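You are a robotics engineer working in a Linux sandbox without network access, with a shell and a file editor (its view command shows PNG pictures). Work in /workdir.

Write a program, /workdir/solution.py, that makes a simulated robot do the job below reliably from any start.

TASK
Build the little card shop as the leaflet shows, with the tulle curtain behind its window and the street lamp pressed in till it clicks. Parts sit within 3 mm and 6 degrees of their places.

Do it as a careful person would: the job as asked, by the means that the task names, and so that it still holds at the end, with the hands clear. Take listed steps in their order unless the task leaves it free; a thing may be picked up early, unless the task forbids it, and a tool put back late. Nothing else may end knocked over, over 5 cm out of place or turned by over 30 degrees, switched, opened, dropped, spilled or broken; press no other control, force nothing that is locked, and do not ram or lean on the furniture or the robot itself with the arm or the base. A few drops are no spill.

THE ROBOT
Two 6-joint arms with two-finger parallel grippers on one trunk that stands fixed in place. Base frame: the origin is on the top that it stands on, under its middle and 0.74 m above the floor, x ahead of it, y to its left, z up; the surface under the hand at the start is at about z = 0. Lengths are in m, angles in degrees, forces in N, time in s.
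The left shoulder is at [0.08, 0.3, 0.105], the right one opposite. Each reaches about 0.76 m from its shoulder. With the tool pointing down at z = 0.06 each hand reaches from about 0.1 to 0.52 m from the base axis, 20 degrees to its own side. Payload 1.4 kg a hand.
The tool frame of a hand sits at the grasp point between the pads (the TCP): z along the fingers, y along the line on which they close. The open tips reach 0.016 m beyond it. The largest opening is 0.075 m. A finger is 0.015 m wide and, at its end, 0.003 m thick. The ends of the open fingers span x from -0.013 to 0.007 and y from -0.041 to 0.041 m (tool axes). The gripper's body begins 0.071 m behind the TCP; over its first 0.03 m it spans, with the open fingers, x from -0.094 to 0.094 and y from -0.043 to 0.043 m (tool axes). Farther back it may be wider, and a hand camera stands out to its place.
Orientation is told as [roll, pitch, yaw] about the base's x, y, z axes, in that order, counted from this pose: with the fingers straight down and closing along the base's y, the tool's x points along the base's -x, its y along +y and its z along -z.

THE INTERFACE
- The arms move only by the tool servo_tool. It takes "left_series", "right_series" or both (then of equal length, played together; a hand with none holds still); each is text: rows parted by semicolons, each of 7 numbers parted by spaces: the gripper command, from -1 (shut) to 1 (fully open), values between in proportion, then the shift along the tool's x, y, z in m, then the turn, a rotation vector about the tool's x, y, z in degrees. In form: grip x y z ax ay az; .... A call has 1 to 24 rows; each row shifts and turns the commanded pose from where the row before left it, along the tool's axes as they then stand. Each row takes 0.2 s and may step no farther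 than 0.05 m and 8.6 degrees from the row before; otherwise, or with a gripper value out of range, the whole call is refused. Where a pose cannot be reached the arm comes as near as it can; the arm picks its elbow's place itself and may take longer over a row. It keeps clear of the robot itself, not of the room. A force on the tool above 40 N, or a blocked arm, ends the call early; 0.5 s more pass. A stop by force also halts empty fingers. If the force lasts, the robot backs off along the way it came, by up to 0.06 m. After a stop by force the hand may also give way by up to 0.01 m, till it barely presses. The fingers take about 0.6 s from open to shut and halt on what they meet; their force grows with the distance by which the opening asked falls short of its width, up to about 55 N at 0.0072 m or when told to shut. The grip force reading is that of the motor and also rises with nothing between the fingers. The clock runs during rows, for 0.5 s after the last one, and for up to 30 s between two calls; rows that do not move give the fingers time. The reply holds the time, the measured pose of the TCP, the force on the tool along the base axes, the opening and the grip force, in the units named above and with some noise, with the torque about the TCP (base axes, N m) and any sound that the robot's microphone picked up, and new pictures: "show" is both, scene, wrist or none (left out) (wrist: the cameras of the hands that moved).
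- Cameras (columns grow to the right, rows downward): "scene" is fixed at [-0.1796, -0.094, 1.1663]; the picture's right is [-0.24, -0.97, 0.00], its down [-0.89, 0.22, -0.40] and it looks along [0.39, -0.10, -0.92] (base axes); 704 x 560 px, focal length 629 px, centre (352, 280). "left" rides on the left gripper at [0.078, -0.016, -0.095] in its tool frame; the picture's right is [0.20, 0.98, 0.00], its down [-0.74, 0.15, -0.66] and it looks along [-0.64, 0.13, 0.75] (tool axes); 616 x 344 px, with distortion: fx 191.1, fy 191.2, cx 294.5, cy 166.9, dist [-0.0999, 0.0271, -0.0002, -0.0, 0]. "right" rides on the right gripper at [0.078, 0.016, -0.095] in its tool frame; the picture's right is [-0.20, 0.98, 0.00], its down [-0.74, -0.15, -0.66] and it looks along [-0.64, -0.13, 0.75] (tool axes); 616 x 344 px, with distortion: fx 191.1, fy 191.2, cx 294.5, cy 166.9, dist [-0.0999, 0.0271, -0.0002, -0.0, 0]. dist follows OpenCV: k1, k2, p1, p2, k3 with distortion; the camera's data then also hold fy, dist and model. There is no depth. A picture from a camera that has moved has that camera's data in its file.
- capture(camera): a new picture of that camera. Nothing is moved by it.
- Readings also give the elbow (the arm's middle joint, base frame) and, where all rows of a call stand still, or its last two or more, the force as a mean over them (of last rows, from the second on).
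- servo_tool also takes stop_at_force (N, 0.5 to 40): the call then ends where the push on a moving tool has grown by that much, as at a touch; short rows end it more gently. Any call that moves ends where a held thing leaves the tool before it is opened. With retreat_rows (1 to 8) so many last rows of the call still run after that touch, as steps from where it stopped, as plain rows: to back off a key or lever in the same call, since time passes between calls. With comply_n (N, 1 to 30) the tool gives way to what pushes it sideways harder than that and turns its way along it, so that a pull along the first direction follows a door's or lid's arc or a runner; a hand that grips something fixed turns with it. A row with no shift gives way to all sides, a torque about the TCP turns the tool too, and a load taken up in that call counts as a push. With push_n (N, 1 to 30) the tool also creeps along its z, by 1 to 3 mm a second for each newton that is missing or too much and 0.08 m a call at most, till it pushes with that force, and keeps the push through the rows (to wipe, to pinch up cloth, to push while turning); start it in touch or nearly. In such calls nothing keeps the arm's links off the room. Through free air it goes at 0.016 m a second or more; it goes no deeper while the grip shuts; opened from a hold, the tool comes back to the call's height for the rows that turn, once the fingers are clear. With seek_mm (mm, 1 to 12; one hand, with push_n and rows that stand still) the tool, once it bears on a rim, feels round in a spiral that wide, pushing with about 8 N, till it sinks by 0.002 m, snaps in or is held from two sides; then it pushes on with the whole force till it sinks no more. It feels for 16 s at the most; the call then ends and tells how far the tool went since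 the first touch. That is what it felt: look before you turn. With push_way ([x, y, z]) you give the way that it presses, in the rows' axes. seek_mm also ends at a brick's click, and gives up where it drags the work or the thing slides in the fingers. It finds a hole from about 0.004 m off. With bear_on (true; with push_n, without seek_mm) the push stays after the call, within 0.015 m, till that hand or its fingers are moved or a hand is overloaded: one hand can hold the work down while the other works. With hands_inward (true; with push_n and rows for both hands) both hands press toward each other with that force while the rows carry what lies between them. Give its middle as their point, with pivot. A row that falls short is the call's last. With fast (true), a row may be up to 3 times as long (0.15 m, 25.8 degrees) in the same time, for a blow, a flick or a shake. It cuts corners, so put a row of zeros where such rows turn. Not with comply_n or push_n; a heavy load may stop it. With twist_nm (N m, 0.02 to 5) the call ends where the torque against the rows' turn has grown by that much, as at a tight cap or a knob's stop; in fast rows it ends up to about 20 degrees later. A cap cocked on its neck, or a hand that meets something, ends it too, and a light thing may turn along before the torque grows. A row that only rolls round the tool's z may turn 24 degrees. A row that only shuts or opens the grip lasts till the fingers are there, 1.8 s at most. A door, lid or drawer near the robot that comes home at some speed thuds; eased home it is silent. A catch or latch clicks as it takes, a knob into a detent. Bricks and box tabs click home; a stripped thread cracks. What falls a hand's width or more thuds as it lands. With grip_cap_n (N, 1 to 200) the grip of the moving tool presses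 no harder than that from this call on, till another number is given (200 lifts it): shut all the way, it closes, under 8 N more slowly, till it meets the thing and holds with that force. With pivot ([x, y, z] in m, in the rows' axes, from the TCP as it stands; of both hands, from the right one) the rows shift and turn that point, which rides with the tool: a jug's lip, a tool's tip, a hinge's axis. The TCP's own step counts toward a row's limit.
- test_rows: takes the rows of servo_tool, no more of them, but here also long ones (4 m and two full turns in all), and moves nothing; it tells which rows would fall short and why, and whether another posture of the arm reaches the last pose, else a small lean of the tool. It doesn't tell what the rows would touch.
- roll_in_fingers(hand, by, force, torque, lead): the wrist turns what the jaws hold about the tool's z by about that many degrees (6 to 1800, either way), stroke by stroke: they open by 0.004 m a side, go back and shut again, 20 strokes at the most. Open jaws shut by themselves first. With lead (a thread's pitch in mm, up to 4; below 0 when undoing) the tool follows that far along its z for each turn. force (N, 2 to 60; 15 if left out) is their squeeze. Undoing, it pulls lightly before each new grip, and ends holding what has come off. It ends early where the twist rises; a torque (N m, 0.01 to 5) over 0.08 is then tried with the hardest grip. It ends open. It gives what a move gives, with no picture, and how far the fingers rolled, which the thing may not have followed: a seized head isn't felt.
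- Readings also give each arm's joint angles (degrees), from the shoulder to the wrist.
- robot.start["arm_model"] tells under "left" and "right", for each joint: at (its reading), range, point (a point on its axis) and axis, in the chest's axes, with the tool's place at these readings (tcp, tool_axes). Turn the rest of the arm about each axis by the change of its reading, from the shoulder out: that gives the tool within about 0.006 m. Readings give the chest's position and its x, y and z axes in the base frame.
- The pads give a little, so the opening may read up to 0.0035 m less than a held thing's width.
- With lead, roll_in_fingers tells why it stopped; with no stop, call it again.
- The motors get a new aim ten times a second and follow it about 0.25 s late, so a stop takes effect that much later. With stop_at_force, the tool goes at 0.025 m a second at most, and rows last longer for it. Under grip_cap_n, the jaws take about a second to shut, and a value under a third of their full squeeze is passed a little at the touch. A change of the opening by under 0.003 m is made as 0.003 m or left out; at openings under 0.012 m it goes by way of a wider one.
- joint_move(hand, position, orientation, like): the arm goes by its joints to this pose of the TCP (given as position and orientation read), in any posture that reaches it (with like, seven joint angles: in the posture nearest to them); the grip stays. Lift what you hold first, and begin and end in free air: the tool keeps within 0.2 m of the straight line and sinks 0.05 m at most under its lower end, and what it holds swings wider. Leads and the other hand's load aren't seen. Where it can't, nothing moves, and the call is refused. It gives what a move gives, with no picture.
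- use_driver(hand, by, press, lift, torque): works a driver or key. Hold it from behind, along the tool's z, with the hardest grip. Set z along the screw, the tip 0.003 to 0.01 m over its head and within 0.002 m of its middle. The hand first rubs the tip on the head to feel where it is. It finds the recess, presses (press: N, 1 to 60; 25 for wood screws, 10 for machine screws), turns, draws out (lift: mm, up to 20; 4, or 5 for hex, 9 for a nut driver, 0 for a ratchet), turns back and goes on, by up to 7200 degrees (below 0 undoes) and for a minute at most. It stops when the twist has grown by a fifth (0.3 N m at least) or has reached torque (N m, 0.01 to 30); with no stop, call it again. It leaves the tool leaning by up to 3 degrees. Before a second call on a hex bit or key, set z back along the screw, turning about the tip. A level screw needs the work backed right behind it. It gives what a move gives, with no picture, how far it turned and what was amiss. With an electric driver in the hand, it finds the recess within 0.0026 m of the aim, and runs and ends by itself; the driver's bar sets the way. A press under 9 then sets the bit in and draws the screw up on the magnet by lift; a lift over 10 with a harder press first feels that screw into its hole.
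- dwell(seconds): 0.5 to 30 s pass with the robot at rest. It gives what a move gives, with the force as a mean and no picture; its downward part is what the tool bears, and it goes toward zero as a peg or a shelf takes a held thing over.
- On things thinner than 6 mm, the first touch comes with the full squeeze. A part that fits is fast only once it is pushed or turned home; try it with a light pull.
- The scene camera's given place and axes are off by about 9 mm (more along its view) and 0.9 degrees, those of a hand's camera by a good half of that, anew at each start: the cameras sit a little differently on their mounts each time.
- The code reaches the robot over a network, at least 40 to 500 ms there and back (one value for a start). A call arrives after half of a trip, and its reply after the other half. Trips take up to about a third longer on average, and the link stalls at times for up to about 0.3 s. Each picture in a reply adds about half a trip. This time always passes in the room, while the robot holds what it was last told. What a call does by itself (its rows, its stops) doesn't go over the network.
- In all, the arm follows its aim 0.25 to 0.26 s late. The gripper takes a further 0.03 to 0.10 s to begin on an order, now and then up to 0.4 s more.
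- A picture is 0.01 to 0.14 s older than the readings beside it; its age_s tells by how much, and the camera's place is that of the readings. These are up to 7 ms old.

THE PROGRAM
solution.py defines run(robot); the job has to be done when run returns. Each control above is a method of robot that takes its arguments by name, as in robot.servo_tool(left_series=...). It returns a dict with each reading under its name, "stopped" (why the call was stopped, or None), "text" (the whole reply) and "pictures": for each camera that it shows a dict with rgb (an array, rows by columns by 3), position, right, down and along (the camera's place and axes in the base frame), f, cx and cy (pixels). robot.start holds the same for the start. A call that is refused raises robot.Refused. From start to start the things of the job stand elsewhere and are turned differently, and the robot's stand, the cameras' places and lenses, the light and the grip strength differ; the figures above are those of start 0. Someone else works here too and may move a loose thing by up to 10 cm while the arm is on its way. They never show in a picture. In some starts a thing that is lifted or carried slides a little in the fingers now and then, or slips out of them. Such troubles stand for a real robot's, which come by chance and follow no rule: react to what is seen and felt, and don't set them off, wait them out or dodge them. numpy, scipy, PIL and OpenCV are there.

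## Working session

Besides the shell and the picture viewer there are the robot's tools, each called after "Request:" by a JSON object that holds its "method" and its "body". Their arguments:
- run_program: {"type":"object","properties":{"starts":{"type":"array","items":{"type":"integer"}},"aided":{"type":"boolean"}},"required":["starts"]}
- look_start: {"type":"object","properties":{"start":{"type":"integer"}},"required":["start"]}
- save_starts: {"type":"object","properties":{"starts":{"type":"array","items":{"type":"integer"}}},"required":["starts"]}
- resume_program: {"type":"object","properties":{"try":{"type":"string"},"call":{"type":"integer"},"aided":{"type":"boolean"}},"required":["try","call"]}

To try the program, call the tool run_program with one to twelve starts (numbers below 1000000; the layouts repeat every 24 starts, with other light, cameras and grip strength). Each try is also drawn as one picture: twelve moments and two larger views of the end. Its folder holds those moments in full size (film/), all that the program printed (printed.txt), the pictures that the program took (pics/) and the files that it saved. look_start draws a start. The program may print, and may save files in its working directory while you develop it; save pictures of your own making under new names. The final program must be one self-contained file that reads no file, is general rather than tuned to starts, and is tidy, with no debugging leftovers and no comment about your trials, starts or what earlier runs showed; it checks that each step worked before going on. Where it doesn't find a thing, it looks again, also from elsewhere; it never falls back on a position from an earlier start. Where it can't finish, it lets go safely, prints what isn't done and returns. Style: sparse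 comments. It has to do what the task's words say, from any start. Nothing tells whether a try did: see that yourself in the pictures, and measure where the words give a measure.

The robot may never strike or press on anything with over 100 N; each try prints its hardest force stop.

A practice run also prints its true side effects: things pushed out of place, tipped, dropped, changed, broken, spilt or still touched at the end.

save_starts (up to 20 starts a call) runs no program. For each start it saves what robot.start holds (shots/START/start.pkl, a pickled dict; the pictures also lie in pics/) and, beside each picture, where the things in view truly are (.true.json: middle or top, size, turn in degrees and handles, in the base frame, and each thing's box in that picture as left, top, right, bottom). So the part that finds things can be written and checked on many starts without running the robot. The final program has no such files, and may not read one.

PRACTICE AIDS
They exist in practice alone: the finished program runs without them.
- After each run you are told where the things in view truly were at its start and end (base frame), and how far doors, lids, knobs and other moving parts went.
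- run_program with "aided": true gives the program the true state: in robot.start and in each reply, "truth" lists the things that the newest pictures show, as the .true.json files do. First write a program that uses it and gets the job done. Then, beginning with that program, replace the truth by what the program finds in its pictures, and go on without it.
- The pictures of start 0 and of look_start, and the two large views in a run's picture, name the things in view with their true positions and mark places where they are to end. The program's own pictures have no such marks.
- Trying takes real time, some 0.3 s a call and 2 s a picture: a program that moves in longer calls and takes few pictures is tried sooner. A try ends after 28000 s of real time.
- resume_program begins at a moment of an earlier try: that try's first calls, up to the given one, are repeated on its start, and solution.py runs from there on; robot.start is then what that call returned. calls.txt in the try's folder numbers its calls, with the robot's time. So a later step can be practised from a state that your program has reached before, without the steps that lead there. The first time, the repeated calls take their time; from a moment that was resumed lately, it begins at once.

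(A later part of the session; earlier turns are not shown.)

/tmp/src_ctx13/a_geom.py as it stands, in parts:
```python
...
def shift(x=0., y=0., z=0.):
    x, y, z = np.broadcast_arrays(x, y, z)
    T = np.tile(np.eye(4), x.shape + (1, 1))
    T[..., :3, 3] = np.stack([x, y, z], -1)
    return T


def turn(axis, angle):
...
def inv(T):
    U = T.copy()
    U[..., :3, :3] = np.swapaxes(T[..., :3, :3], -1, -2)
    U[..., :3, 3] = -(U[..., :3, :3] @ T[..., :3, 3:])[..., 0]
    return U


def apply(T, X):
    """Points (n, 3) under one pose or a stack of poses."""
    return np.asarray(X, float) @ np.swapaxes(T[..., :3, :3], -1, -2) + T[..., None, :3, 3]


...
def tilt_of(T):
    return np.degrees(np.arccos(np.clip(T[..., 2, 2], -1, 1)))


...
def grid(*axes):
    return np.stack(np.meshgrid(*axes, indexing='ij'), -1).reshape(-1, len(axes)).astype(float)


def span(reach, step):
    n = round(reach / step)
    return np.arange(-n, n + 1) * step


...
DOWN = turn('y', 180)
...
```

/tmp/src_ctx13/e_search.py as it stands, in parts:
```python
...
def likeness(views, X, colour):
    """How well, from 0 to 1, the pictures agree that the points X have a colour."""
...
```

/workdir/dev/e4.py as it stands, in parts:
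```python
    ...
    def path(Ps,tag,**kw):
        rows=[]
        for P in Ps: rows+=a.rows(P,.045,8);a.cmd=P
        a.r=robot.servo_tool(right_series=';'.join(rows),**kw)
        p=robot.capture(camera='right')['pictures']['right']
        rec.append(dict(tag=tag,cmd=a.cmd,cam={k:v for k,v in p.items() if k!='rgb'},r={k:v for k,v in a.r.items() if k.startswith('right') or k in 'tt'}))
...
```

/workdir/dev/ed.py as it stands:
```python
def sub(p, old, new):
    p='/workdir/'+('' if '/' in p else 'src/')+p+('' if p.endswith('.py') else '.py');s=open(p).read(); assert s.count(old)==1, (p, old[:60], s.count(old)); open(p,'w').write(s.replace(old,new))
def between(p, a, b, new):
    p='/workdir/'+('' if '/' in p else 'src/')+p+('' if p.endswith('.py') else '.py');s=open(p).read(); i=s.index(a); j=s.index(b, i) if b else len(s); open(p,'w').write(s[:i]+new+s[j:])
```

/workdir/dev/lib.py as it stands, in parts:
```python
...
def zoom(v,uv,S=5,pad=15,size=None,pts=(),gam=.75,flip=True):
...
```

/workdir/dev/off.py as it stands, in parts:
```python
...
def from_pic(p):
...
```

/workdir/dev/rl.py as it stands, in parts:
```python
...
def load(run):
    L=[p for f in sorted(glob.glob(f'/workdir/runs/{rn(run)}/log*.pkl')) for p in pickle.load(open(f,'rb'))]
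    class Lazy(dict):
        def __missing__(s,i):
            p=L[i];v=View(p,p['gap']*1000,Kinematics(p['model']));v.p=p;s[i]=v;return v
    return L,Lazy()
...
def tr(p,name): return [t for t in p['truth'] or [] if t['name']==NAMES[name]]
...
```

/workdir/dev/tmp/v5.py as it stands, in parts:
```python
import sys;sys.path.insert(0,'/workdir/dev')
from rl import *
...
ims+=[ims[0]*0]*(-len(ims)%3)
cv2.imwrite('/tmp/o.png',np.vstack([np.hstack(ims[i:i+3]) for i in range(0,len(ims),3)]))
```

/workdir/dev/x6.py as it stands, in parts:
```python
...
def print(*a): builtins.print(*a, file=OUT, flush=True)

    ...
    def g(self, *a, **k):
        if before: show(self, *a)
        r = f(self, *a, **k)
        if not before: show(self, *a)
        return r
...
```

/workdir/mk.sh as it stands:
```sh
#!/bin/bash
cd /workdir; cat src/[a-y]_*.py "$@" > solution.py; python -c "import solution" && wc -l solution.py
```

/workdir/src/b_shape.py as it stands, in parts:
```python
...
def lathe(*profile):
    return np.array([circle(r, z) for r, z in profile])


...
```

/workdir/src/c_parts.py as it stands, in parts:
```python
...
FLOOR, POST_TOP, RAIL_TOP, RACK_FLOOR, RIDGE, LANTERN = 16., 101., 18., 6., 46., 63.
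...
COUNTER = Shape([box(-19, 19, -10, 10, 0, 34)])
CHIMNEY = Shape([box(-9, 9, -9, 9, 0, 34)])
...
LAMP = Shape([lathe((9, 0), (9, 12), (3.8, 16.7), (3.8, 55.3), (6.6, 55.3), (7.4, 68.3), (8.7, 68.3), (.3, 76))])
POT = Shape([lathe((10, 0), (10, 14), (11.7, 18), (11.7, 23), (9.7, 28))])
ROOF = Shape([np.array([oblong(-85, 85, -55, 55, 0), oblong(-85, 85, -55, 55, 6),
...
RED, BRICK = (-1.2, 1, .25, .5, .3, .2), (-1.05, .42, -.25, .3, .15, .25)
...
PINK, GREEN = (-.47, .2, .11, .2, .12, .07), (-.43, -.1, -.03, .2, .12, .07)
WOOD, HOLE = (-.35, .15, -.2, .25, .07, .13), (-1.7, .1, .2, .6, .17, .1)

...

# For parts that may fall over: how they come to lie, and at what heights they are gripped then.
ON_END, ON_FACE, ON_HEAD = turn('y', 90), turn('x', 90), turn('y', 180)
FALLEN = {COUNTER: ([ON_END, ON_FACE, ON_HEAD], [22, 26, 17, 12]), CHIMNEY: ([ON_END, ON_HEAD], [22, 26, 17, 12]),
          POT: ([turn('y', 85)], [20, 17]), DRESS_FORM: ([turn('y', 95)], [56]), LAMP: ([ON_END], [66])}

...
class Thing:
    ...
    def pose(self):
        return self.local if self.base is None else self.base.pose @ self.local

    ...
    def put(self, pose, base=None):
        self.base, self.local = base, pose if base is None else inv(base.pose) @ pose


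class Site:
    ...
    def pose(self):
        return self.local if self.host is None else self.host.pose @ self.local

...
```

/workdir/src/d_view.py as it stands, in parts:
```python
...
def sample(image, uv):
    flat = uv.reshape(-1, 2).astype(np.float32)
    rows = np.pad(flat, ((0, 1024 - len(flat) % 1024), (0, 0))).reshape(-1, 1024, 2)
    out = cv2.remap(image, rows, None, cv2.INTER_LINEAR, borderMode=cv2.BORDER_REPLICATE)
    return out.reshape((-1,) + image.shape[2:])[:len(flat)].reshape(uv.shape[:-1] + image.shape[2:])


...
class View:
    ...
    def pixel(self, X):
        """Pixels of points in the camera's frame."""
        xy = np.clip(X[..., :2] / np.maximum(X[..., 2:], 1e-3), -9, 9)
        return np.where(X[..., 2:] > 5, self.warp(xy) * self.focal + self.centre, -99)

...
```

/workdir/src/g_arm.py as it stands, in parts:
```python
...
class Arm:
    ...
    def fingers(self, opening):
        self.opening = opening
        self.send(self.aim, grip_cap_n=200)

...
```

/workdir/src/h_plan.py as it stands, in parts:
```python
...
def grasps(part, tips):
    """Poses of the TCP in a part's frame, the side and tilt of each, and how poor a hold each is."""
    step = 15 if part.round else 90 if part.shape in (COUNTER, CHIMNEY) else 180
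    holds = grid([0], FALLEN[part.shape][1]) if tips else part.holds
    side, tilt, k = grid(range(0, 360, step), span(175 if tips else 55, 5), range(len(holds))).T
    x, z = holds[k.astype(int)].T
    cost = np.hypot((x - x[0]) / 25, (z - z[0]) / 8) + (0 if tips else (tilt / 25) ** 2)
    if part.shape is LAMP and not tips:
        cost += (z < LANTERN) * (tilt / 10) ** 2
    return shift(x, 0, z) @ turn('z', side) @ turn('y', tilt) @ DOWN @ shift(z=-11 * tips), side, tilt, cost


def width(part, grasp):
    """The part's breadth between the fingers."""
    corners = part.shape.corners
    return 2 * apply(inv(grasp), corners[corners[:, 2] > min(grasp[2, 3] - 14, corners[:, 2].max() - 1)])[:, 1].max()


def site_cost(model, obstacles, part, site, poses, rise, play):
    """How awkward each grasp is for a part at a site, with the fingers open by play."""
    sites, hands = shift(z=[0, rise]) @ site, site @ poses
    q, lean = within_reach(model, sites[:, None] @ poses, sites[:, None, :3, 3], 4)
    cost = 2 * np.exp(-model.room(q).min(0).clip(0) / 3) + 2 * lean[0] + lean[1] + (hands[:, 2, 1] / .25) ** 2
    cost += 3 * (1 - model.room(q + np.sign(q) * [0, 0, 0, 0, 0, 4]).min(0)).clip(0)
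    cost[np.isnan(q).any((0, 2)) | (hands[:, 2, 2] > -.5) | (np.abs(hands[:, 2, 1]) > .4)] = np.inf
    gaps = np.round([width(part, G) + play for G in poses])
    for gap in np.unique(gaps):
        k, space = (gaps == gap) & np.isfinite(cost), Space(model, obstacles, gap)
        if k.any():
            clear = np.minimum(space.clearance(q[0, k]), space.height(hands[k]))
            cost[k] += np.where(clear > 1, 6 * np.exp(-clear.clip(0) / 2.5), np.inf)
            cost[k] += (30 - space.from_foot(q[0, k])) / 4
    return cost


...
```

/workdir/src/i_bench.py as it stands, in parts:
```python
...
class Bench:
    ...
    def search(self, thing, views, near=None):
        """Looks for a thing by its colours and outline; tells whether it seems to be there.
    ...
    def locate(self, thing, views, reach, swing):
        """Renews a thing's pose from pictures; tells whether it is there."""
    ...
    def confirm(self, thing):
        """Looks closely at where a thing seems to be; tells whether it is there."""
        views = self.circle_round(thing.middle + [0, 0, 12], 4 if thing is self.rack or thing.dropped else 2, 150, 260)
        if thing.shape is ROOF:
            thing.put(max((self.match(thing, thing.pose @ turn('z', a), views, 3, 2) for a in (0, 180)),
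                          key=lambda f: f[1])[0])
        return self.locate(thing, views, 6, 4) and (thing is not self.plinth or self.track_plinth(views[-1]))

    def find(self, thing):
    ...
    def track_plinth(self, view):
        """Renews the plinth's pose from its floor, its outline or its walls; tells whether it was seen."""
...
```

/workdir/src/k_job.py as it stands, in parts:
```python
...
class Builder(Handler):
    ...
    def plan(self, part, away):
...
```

```bash
cd /workdir; python dev/sum.py 52 | sed 's/T:[a-z ]*: dropped. | //g'
```

```text
start52 DROP counter lift [ 255. -565.   47.] | FOUND off 3 z 10/10 tilt 91/90 pic 50 | BAD counter [2, 1, 11] t179 | DROP dress form lift [  86. -446.  123.] | !'heard: thud, thud'] | FOUND off 95 z 12/35 tilt 95/0 pic 81 | slid rear wall[ 0.25 2.75 -0.5 ] | DROP left pot line_up [ 330. -276.   71.] | FOUND off 1 z 25/24 tilt 2/0 pic 172 | DROP right pot lift [  52. -576.   47.] | FOUND off 2 z 18/16 tilt 2/180 pic 199 | T:right pot: the right pot is not where it was. | FOUND off 4 z 16/16 tilt 86/180 pic 209 | T:right pot: out of reach. | T:right pot: the right pot is not where it was. | FOUND off 0 z 16/16 tilt 4/180 pic 221 | right pot x4 | BAD right pot [0, 1, 0] t180 | DROP lamp lift [ 190. -579.  108.] | !'heard: thud'] | FOUND off 1 z 38/38 tilt 0/0 pic 242 | BAD curtain [0, -5, 0] t9 | DROP roof line_up [ 365. -445.  131.] | FOUND off 62 z 23/83 tilt 0/42 pic 291 | T:roof: the roof is nowhere to be seen. | FOUND off 156 z 36/83 tilt 1/42 pic 327 | T:roof: the roof is nowhere to be seen. | FOUND off 156 z 36/83 tilt 1/42 pic 355 | T:roof: the roof is nowhere to be seen. | FOUND off 156 z 36/83 tilt 1/42 pic 383 | T:roof: the roof is nowhere to be seen. | FOUND off 156 z 36/83 tilt 1/42 pic 411 | T:roof: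 the roof is nowhere to be seen. | FOUND off 156 z 36/83 tilt 1/42 pic 439 | T:roof: the roof is nowhere to be seen. | GIVE UP the roof could not be set in | Stopping: the roof could not be set in. | Not done: roof, chimney, sign. | t 2592.9 MB 1120 cpu 397
start53 DROP counter lift [  27. -529.   79.] | FOUND off 1 z 10/10 tilt 92/90 pic 50 | BAD counter [0, 0, 0] t180 | DROP dress form lift [ 430. -243.   77.] | FOUND off 3 z 9/12 tilt 95/95 pic 75 | T:dress form: stopped in row 4 (right hand): the held thing left the tool; the commanded p | FOUND off 1 z 12/12 tilt 95/95 pic 86 | slid rear wall[ 0.5 5.25 -1. ] | slid right wall[ 0.25 2.5 -0.5 ] | front wall x5 | DROP left pot lift [ 147. -601.   62.] | FOUND off 1 z 11/11 tilt 85/86 pic 174 | T:left pot: the left pot is not where it was. | FOUND off 3 z 9/11 tilt 84/86 pic 190 | DROP right pot lift [ 155. -370.  122.] | !'heard: thud'] | FOUND off 2 z 10/12 tilt 84/86 pic 215 | DROP lamp line_up [ 283. -308.  142.] | FOUND off 38 z 25/40 tilt 89/64 pic 277 | T:lamp: no grasp will do. | GIVE UP the lamp could not be set in | DROP roof lift [ 366. -578.   69.] | FOUND off 1 z 24/23 tilt 0/0 pic 301 | DROP chimney lift [ 438. -327.   59.] | FOUND off 1 z 8/9 tilt 90/90 pic 321 | sign x5 | The shop is built. | t 2282.4 MB 556 cpu 300
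start54 DROP counter lift [ 161. -284.   50.] | FOUND off 1 z 10/10 tilt 89/90 pic 58 | !the arm would meet the | T:counter: the hand did not get where it was sent. | !the arm would meet the | T:counter: the hand did not get where it was sent. | !the arm would meet the | T:counter: the hand did not get where it was sent. | !the arm would meet the | T:counter: the hand did not get where it was sent. | !the arm would meet the | T:counter: the hand did not get where it was sent. | !the arm would meet the | T:counter: the hand did not get where it was sent. | GIVE UP the counter could not be set in | DROP dress form lift [ 419. -296.   45.] | FOUND off 1 z 11/12 tilt 95/95 pic 81 | The curtain redo | DROP left pot line_up [ 234. -333.  127.] | !'heard: thud'] | FOUND off 2 z 25/25 tilt 82/69 pic 184 | !the arm would meet the | T:left pot: the hand did not get where it was sent. | !the arm would meet the | T:left pot: the hand did not get where it was sent. | !the arm would meet the | T:left pot: the hand did not get where it was sent. | !the arm would meet the | T:left pot: the hand did not get where it was sent. | !the arm would meet the | T:left pot: the hand did not get where it was sent. | !the arm would meet the | T:left pot: the hand did not get where it was sent. | GIVE UP the left pot could not be set in | DROP right pot line_up [ 229. -369.   55.] | FOUND off 2 z 24/25 tilt 77/69 pic 205 | !the arm would meet the | T:right pot: the hand did not get where it was sent. | !the arm would meet the | T:right pot: the hand did not get where it was sent. | !the arm would meet the | T:right pot: the hand did not get where it was sent. | !the arm would meet the | T:right pot: the hand did not get where it was sent. | !the arm would meet the | T:right pot: the hand did not get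 where it was sent. | !the arm would meet the | T:right pot: the hand did not get where it was sent. | GIVE UP the right pot could not be set in | DROP lamp line_up [ 296. -305.  141.] | !'heard: thud'] | FOUND off 48 z 25/50 tilt 90/40 pic 255 | T:lamp: the lamp is nowhere to be seen. | FOUND off 129 z 25/50 tilt 87/40 pic 295 | T:lamp: the lamp is nowhere to be seen. | FOUND off 88 z 54/50 tilt 1/40 pic 335 | T:lamp: the lamp is nowhere to be seen. | FOUND off 28 z 25/50 tilt 91/40 pic 367 | T:lamp: the lamp is nowhere to be seen. | FOUND off 106 z 54/50 tilt 0/40 pic 403 | T:lamp: the lamp is nowhere to be seen. | FOUND off 26 z 26/50 tilt 88/40 pic 439 | T:lamp: the lamp is nowhere to be seen. | GIVE UP the lamp could not be set in | DROP chimney line_up [ 288. -404.  163.] | !'heard: thud'] | FOUND off 1 z 9/9 tilt 90/90 pic 465 | The shop is built. | t 3543.0 MB 1190 cpu 937
```

```bash
cd /workdir; grep -E '^== (counter|right pot|chimney)' runs/052_start5[23]/dev.txt | cut -c10-130; cat > dev/tmp/v6.py <<'E'
import sys;sys.path.insert(0,'/workdir/dev')
from rl import *
ims=[]
for a in sys.argv[1:]:
    if a[0].isalpha(): name=a
    elif '_' in a: L,V=load(a)
    else:
        v=V[int(a)];T=v.p['things'][name][0]
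        c=v.pixel(apply(inv(v.camera)@T,SH[name].corners));m=(c.min(0)+c.max(0))/2;r=max((c.max(0)-c.min(0)).max()/2+8,22)
        im=cv2.resize(zoom(v,np.array([m-r,m+r]),S=220/(2*r),pad=0,pts=[]),(220,220));cv2.putText(im,a,(3,15),0,.5,(0,255,255));ims.append(im)
ims+=[ims[0]*0]*(-len(ims)%7)
cv2.imwrite('/tmp/o.png',np.vstack([np.hstack(ims[i:i+7]) for i in range(0,len(ims),7)]))
E
python dev/tmp/v6.py counter 50_51 39 40 41 52_52 46 47 48 49 50 51 52_53 46 47 48 50 51 'right pot' 52_52 195 196 197 198 199 chimney 52_53 320 322
```

```text
start52/dev.txt:== counter cost 2.2 tilt -30 [ 7.  0. 31.] to [-34.  34.  16.] pic 39 call 94
start52/dev.txt:== counter cost 13.9 tilt -80 [ 0.   10.83 23.91] to [  81. -696.    0.] pic 50 call 128
start52/dev.txt:== counter cost 8.9 tilt -50 [ 0.    8.43 29.07] to [  81. -696.    0.] pic 56 call 150
start52/dev.txt:== counter cost 2.5 tilt -35 [ 0.  0. 31.] to [-34.  34.  16.] pic 62 call 182
start52/dev.txt:== right pot cost 1.3 tilt -0 [ 0.  0. 27.] to [ 46. -58.  16.] pic 180 call 650
start52/dev.txt:== right pot cost 1.2 tilt -0 [ 0.  0. 27.] to [ 46. -58.  16.] pic 199 call 707
start52/dev.txt:== right pot cost 9.8 tilt 45 [-7.51  2.01 24.78] to [  81. -687.    0.] pic 209 call 735
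start52/dev.txt:== right pot cost 8.7 tilt 85 [-10.96   0.    20.96] to [  81. -687.    0.] pic 210 call 739
start52/dev.txt:== right pot cost 1.2 tilt -0 [ 0.  0. 27.] to [ 46. -58.  16.] pic 221 call 766
start53/dev.txt:== counter cost 0.3 tilt -5 [ 0.  0. 31.] to [-34.  34.  16.] pic 39 call 99
start53/dev.txt:== counter cost 9.9 tilt -50 [ 0.    8.43 29.07] to [  81. -720.    0.] pic 50 call 134
start53/dev.txt:== counter cost 0.3 tilt -5 [ 0.  0. 31.] to [-34.  34.  16.] pic 56 call 157
start53/dev.txt:== right pot cost 3.1 tilt 10 [ 0.  0. 27.] to [ 46. -58.  16.] pic 204 call 791
start53/dev.txt:== right pot cost 9.3 tilt 45 [-7.78  0.   27.78] to [  96. -618.    0.] pic 215 call 828
start53/dev.txt:== right pot cost 1.7 tilt 5 [ 0.  0. 27.] to [ 46. -58.  16.] pic 221 call 852
start53/dev.txt:== chimney cost 1.1 tilt -10 [ 0.  0. 33.] to [35.  0. 46.] pic 310 call 1123
start53/dev.txt:== chimney cost 14.0 tilt 85 [-10.96   0.    21.04] to [ 261. -549.    0.] pic 321 call 1159
start53/dev.txt:== chimney cost 7.8 tilt -50 [-8.43  0.   29.07] to [ 261. -549.    0.] pic 327 call 1183
start53/dev.txt:== chimney cost 1.1 tilt -10 [ 0.  0. 33.] to [35.  0. 46.] pic 333 call 1210
```

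View /tmp/o.png

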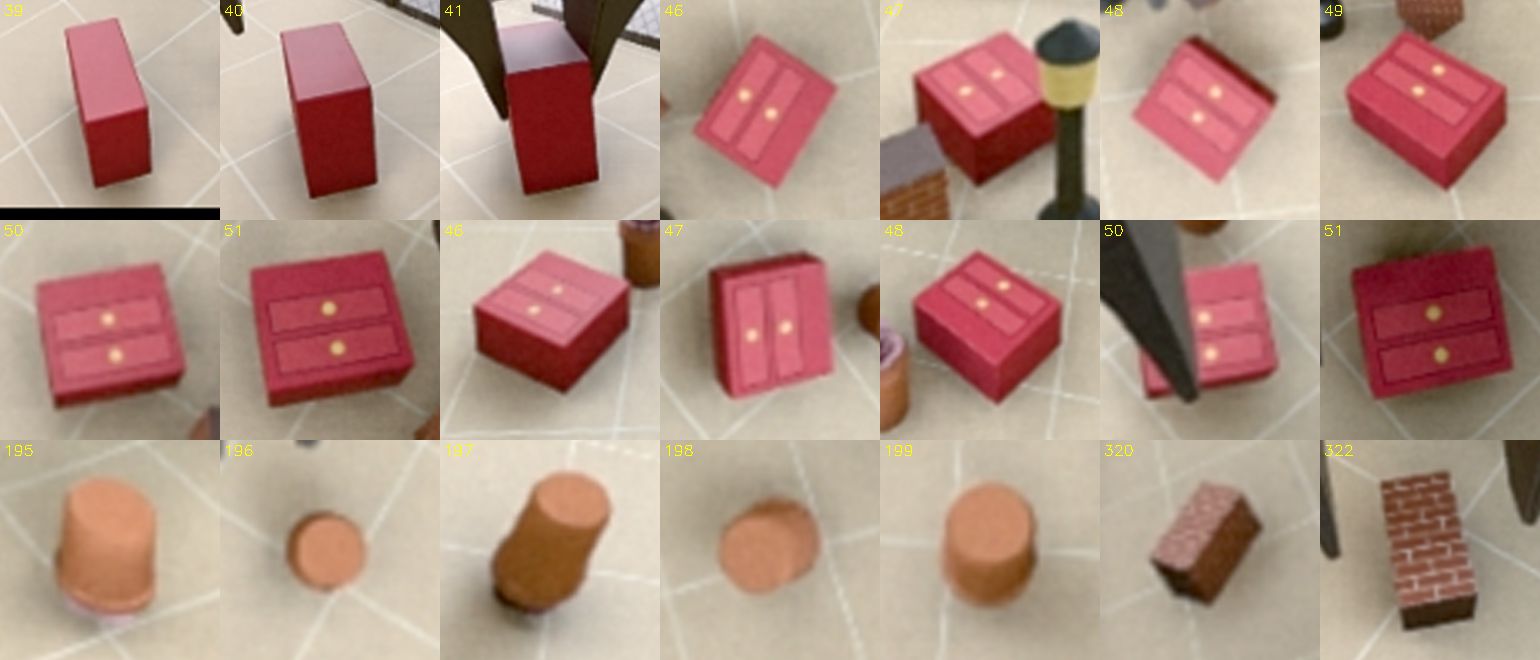

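```bash
cd /workdir; grep -A3 -E '^== (counter|left pot)' runs/052_start54/dev.txt | grep -E '^==|!!' | cut -c1-230 | sed -n '2,5p;15,18p'; python - <<'E'
import sys;sys.path.insert(0,'/workdir/dev')
from off import *
np.set_printoptions(precision=2,suppress=True,linewidth=200)
for run,i in (('52_52',50),('52_53',50),('52_54',58)):
    L,V=load(run);T=L[i]['things']['counter'][0];views=[V[k] for k in range(i-4,i)]
    side=np.sign(T[2,1])
    X=apply(T,grid([0],[10*side],np.arange(3,32,1.5)));likeness(views,X,RED)
    t=np.nanmedian([sample(v.tints,v.pixel(apply(inv(v.camera),X))) for v in views],0);print(run,t.T)
E
python dev/tmp/v6.py chimney 52_53 317 318 319 321 52_54 461 462 463 464 465 466 counter 52_52 56 57 62 63
```

```text
== counter cost 34.3 tilt 80 [ 0.   10.83 27.91] to [ 123. -654.    0.] pic 58 call 176
   !! call 181 None ["right hand out of reach, approached as far as the arm can: row 2 (row 2: the arm would meet the robot's body; short by 0.012 m and 1.0 degrees)"]
== counter cost 37.7 tilt 65 [ 0.    9.97 26.65] to [ 123. -654.    0.] pic 60 call 200
   !! call 204 None ["right hand out of reach, approached as far as the arm can: row 7 (row 7: the arm would meet the robot's body; short by 0.007 m and 0.0 degrees)"]
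== left pot cost 29.5 tilt 45 [-7.78  0.   27.78] to [ 132. -642.    0.] pic 184 call 781
   !! call 784 None ["right hand out of reach, approached as far as the arm can: row 4 (row 4: the arm would meet the robot's body; short by 0.004 m and 0.0 degrees)"]
== left pot cost 34.4 tilt 45 [-7.78  0.   27.78] to [ 132. -642.    0.] pic 185 call 797
   !! call 801 None ["right hand out of reach, approached as far as the arm can: row 6 (row 6: the arm would meet the robot's body; short by 0.004 m and 0.0 degrees)"]
52_52 [[-0.89 -0.61 -0.26 -0.   -0.16 -0.58 -0.9  -0.89 -0.68 -0.39 -0.01 -0.12 -0.5  -0.84 -0.9  -0.89 -0.89 -0.88 -0.89 -0.82]
 [ 0.83  0.63  0.38  0.24  0.33  0.62  0.8   0.8   0.67  0.47  0.25  0.28  0.56  0.78  0.86  0.87  0.87  0.86  0.85  0.74]
 [ 0.26  0.16  0.02 -0.03  0.02  0.13  0.27  0.26  0.2   0.07  0.01  0.03  0.12  0.23  0.32  0.32  0.31  0.31  0.3   0.24]]
52_53 [[-0.92 -0.65 -0.39 -0.04 -0.24 -0.61 -0.96 -0.94 -0.7  -0.45 -0.11 -0.16 -0.58 -0.88 -0.89 -0.86 -0.86 -0.88 -0.9  -0.86]
 [ 0.86  0.66  0.48  0.28  0.36  0.65  0.86  0.85  0.7   0.5   0.34  0.35  0.62  0.81  0.85  0.85  0.86  0.88  0.88  0.79]
 [ 0.27  0.2   0.07 -0.    0.05  0.15  0.27  0.29  0.22  0.1   0.01  0.01  0.12  0.26  0.3   0.31  0.3   0.31  0.31  0.27]]
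52_54 [[-1.05 -0.85 -0.34 -0.04 -0.08 -0.54 -1.02 -1.13 -0.92 -0.49 -0.1  -0.05 -0.42 -0.92 -1.2  -1.18 -1.22 -1.23 -1.21 -1.08]
 [ 0.92  0.78  0.43  0.24  0.26  0.55  0.85  0.97  0.82  0.52  0.28  0.24  0.48  0.79  1.05  1.08  1.12  1.12  1.1   0.95]
 [ 0.26  0.13  0.03 -0.03 -0.03  0.05  0.19  0.28  0.18  0.05 -0.01 -0.03  0.02  0.15  0.3   0.37  0.38  0.38  0.36  0.31]]
```

View /tmp/o.png

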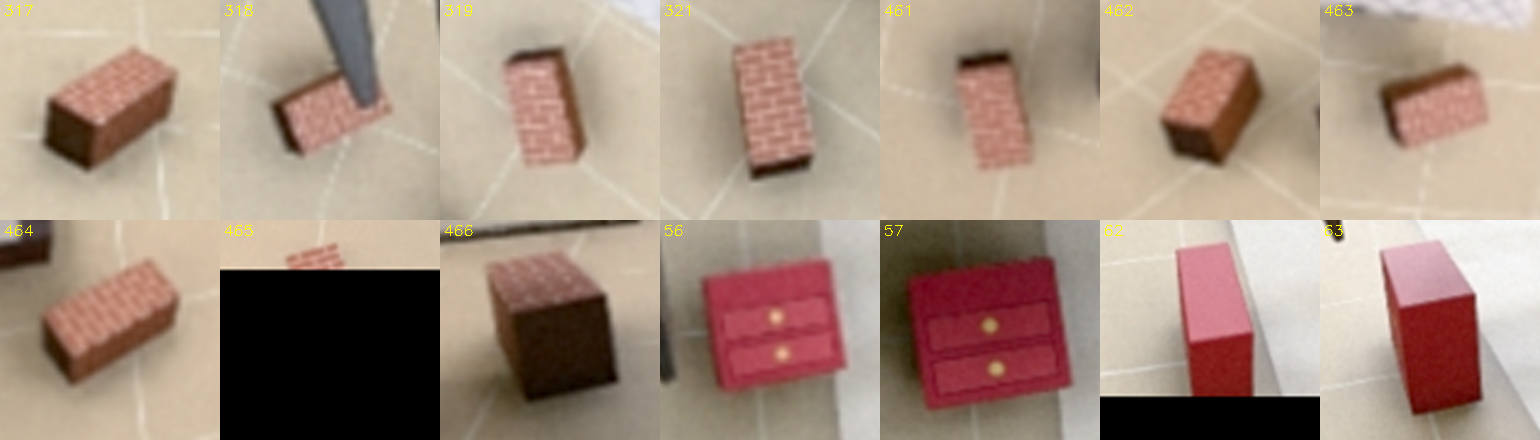

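```bash
cd /workdir/dev && cat > /tmp/e.py <<'E'
from ed import *
sub('c_parts','(11.7, 23), (9.7, 28))])','(11.7, 23), (9.7, 28)), lathe((.3, 31.7), (.3, 32))])')
sub('c_parts','''WOOD, HOLE =''','''BRASS, SOOT = (-.1, .28, 0, .4, .2, .15), (-1.3, .1, 0, .8, .1, .3)
WOOD, HOLE =''')
sub('c_parts','''}


# For parts that may fall''','''}
# What tells the top from the bottom of a block.
TOP_MARKS = {COUNTER: (grid([0], [-10, 10], [15.4, 26.2]), BRASS), CHIMNEY: ([(0, 0, 34)], SOOT)}


# For parts that may fall''')
sub('c_parts','''FALLEN = {COUNTER: ([ON_END, ON_FACE, ON_HEAD], [22, 26, 17, 12]), CHIMNEY: ([ON_END, ON_HEAD], [22, 26, 17, 12]),
          POT: ([turn('y', 85)], [20, 17]),''','''FALLEN = {COUNTER: ([ON_END, ON_FACE], [22, 26, 17, 12]), CHIMNEY: ([ON_END], [22, 26, 17, 12]),
          POT: ([turn('y', 85), ON_HEAD], [20, 17, 12]),''')
sub('i_bench','''        return self.locate(thing, views, 6, 4) and (thing is not self.plinth or self.track_plinth(views[-1]))
''','''        there = self.locate(thing, views, 6, 4)
        if thing.dropped and thing.shape in TOP_MARKS:
            (marks, colour), flipped = TOP_MARKS[thing.shape], thing.pose @ shift(z=thing.shape.high[2]) @ ON_HEAD
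            thing.put(max(thing.pose, flipped, key=lambda T: likeness(views, apply(T, marks), colour).sum()))
        return there and (thing is not self.plinth or self.track_plinth(views[-1]))
''')
between('h_plan','''    holds = grid([0], FALLEN''','''def site_cost''','''    holds = grid([0], FALLEN[part.shape][1], [0]) if tips else np.c_[part.holds, [0] * len(part.holds)]
    if tips and part.shape.high[2] < 40:
        holds = np.vstack([holds, grid([0], [part.shape.high[2] / 2], [-90, 90])])
    side, tilt, k = grid(range(0, 360, step), span(175 if tips else 55, 5), range(len(holds))).T
    ways = np.c_[side, tilt, holds[k.astype(int)]]
    side, tilt, x, z, endwise = ways[(ways[:, 4] == 0) | (np.abs(tilt) <= step / 2)].T
    cost = np.hypot((x - x[0]) / 25, (z - z[0]) / 8) + (2 * (endwise != 0) if tips else (tilt / 25) ** 2)
    if part.shape is LAMP and not tips:
        cost += (z < LANTERN) * (tilt / 10) ** 2
    hands = turn('z', side) @ turn('x', endwise) @ turn('y', tilt) @ DOWN
    return shift(x, 0, z) @ hands @ shift(z=-11 * tips), side, tilt, cost


def width(part, grasp):
    """The part's breadth between the fingers."""
    corners = part.shape.corners
    gripped = corners[corners[:, 2] > min(grasp[2, 3] - 14, np.median(corners[:, 2]), corners[:, 2].max() - 1)]
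    return 2 * np.abs(apply(inv(grasp), gripped)[:, 1]).max()


''')
sub('h_plan',' np.median(corners[:, 2]), corners[:, 2].max() - 1)',' corners[:, 2].max() - 1)')
E
PYTHONPATH=. python /tmp/e.py; cd ..; ./mk.sh dev/hook.py dev/x6.py; python - <<'E'
import sys,time;sys.path.insert(0,'/workdir/dev')
from off import *
np.set_printoptions(precision=2,suppress=True,linewidth=200)
for run,n,i in (('52_52','counter',50),('52_53','counter',50),('52_54','counter',58),('50_51','counter',52),('52_52','right pot',199),('52_52','right pot',221),('52_52','left pot',172),('52_53','left pot',174),('52_53','right pot',215),('52_53','chimney',321),('52_54','chimney',465),('52_54','left pot',184),('52_54','right pot',205)):
    L,V=load(run);b=from_pic(L[i-5]);p=b.by[n];p.put(p.pose);p.seated=False;p.dropped=True
    b.circle_round=lambda *a:[V[k] for k in range(i-4,i)]
    f=b.search(p,[V[k] for k in range(i-8,i-4)],p.pose[:3,3]);T0=p.pose;c=b.confirm(p)
    t=[t for t in tr(L[i-1],n)];t=min(t,key=lambda t:np.linalg.norm(np.array(t['centre'])*1000-p.middle)) if t else {}
    t0=time.time()
    try: g,s=b.plan(p,False);r='cost %.1f endwise %d site tilt %.0f'%(b.cost,abs(g[2,1])>.5,tilt_of(s.pose))
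    except Trouble as e: r=e
    print(run,n,f,c,'%.2f'%b.support,'z',p.pose[:3,2],'flip',T0[:3,2]@p.pose[:3,2]<0,'vs run',round(L[i]['things'][n][0][:3,2]@p.pose[:3,2],1),t.get('tilt'),r,'%.0fs'%(time.time()-t0))
E
```

```text
2210 solution.py
52_52 counter True True 0.84 z [-0.69  0.72  0.02] flip True vs run -1.0 90 cost 13.2 endwise 0 site tilt 90 6s
52_53 counter True True 0.64 z [-0.87  0.49  0.04] flip True vs run -1.0 90 cost 5.5 endwise 0 site tilt 0 1s
52_54 counter True True 0.74 z [ 0.42  0.91 -0.01] flip True vs run -1.0 90 cost 15.8 endwise 0 site tilt 90 12s
50_51 counter True True 0.45 z [-0.99 -0.07 -0.08] flip False vs run -0.1 90 cost 15.6 endwise 0 site tilt 90 7s
52_52 right pot True True 0.68 z [-0.07  0.04 -1.  ] flip False vs run -1.0 180 cost 10.9 endwise 0 site tilt 85 5s
52_52 right pot True True 0.62 z [-0.01  0.   -1.  ] flip False vs run -1.0 180 no grasp will do 35s
52_52 left pot True True 0.63 z [ 0.02 -0.04  1.  ] flip False vs run 1.0 0 cost 1.7 endwise 0 site tilt 0 1s
52_53 left pot True True 0.58 z [ 0.67 -0.74  0.09] flip False vs run 1.0 86 cost 9.5 endwise 0 site tilt 85 5s
52_53 right pot True True 0.50 z [-0.54  0.84  0.1 ] flip False vs run 1.0 86 cost 9.3 endwise 0 site tilt 0 3sTraceback (most recent call last):
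  File "<stdin>", line 5, in <module>
  File "/workdir/dev/off.py", line 11, in from_pic
    T,loc=th[t.name]
          ~~^^^^^^^^
KeyError: 'lamp'
```

```bash
cd /workdir; ls; wc -l src/*; cat mk.sh; ls runs | tail -20
```

```text
dev
kin0.py
mk.sh
pics
runs
shots
solution.py
src
start0
t1.py
t2.py
t3.py
t4.py
t5.py
t6.py
t7.py
t8.py
t9.py
v
  174 src/a_geom.py
  112 src/b_shape.py
  204 src/c_parts.py
  203 src/d_view.py
  142 src/e_board.py
   60 src/e_search.py
   28 src/f_calib.py
  231 src/g_arm.py
   71 src/h_plan.py
  308 src/i_bench.py
  262 src/j_build.py
  271 src/k_job.py
 2066 total
#!/bin/bash
cd /workdir; cat src/[a-y]_*.py "$@" > solution.py; python -c "import solution" && wc -l solution.py
047_start35
048_start36
048_start40
048_start42
048_start43
048_start44
048_start45
049_start46
049_start47
049_start59
050_start46
050_start48
050_start49
050_start50
050_start51
050_start59
051_start50
052_start52
052_start53
052_start54
```

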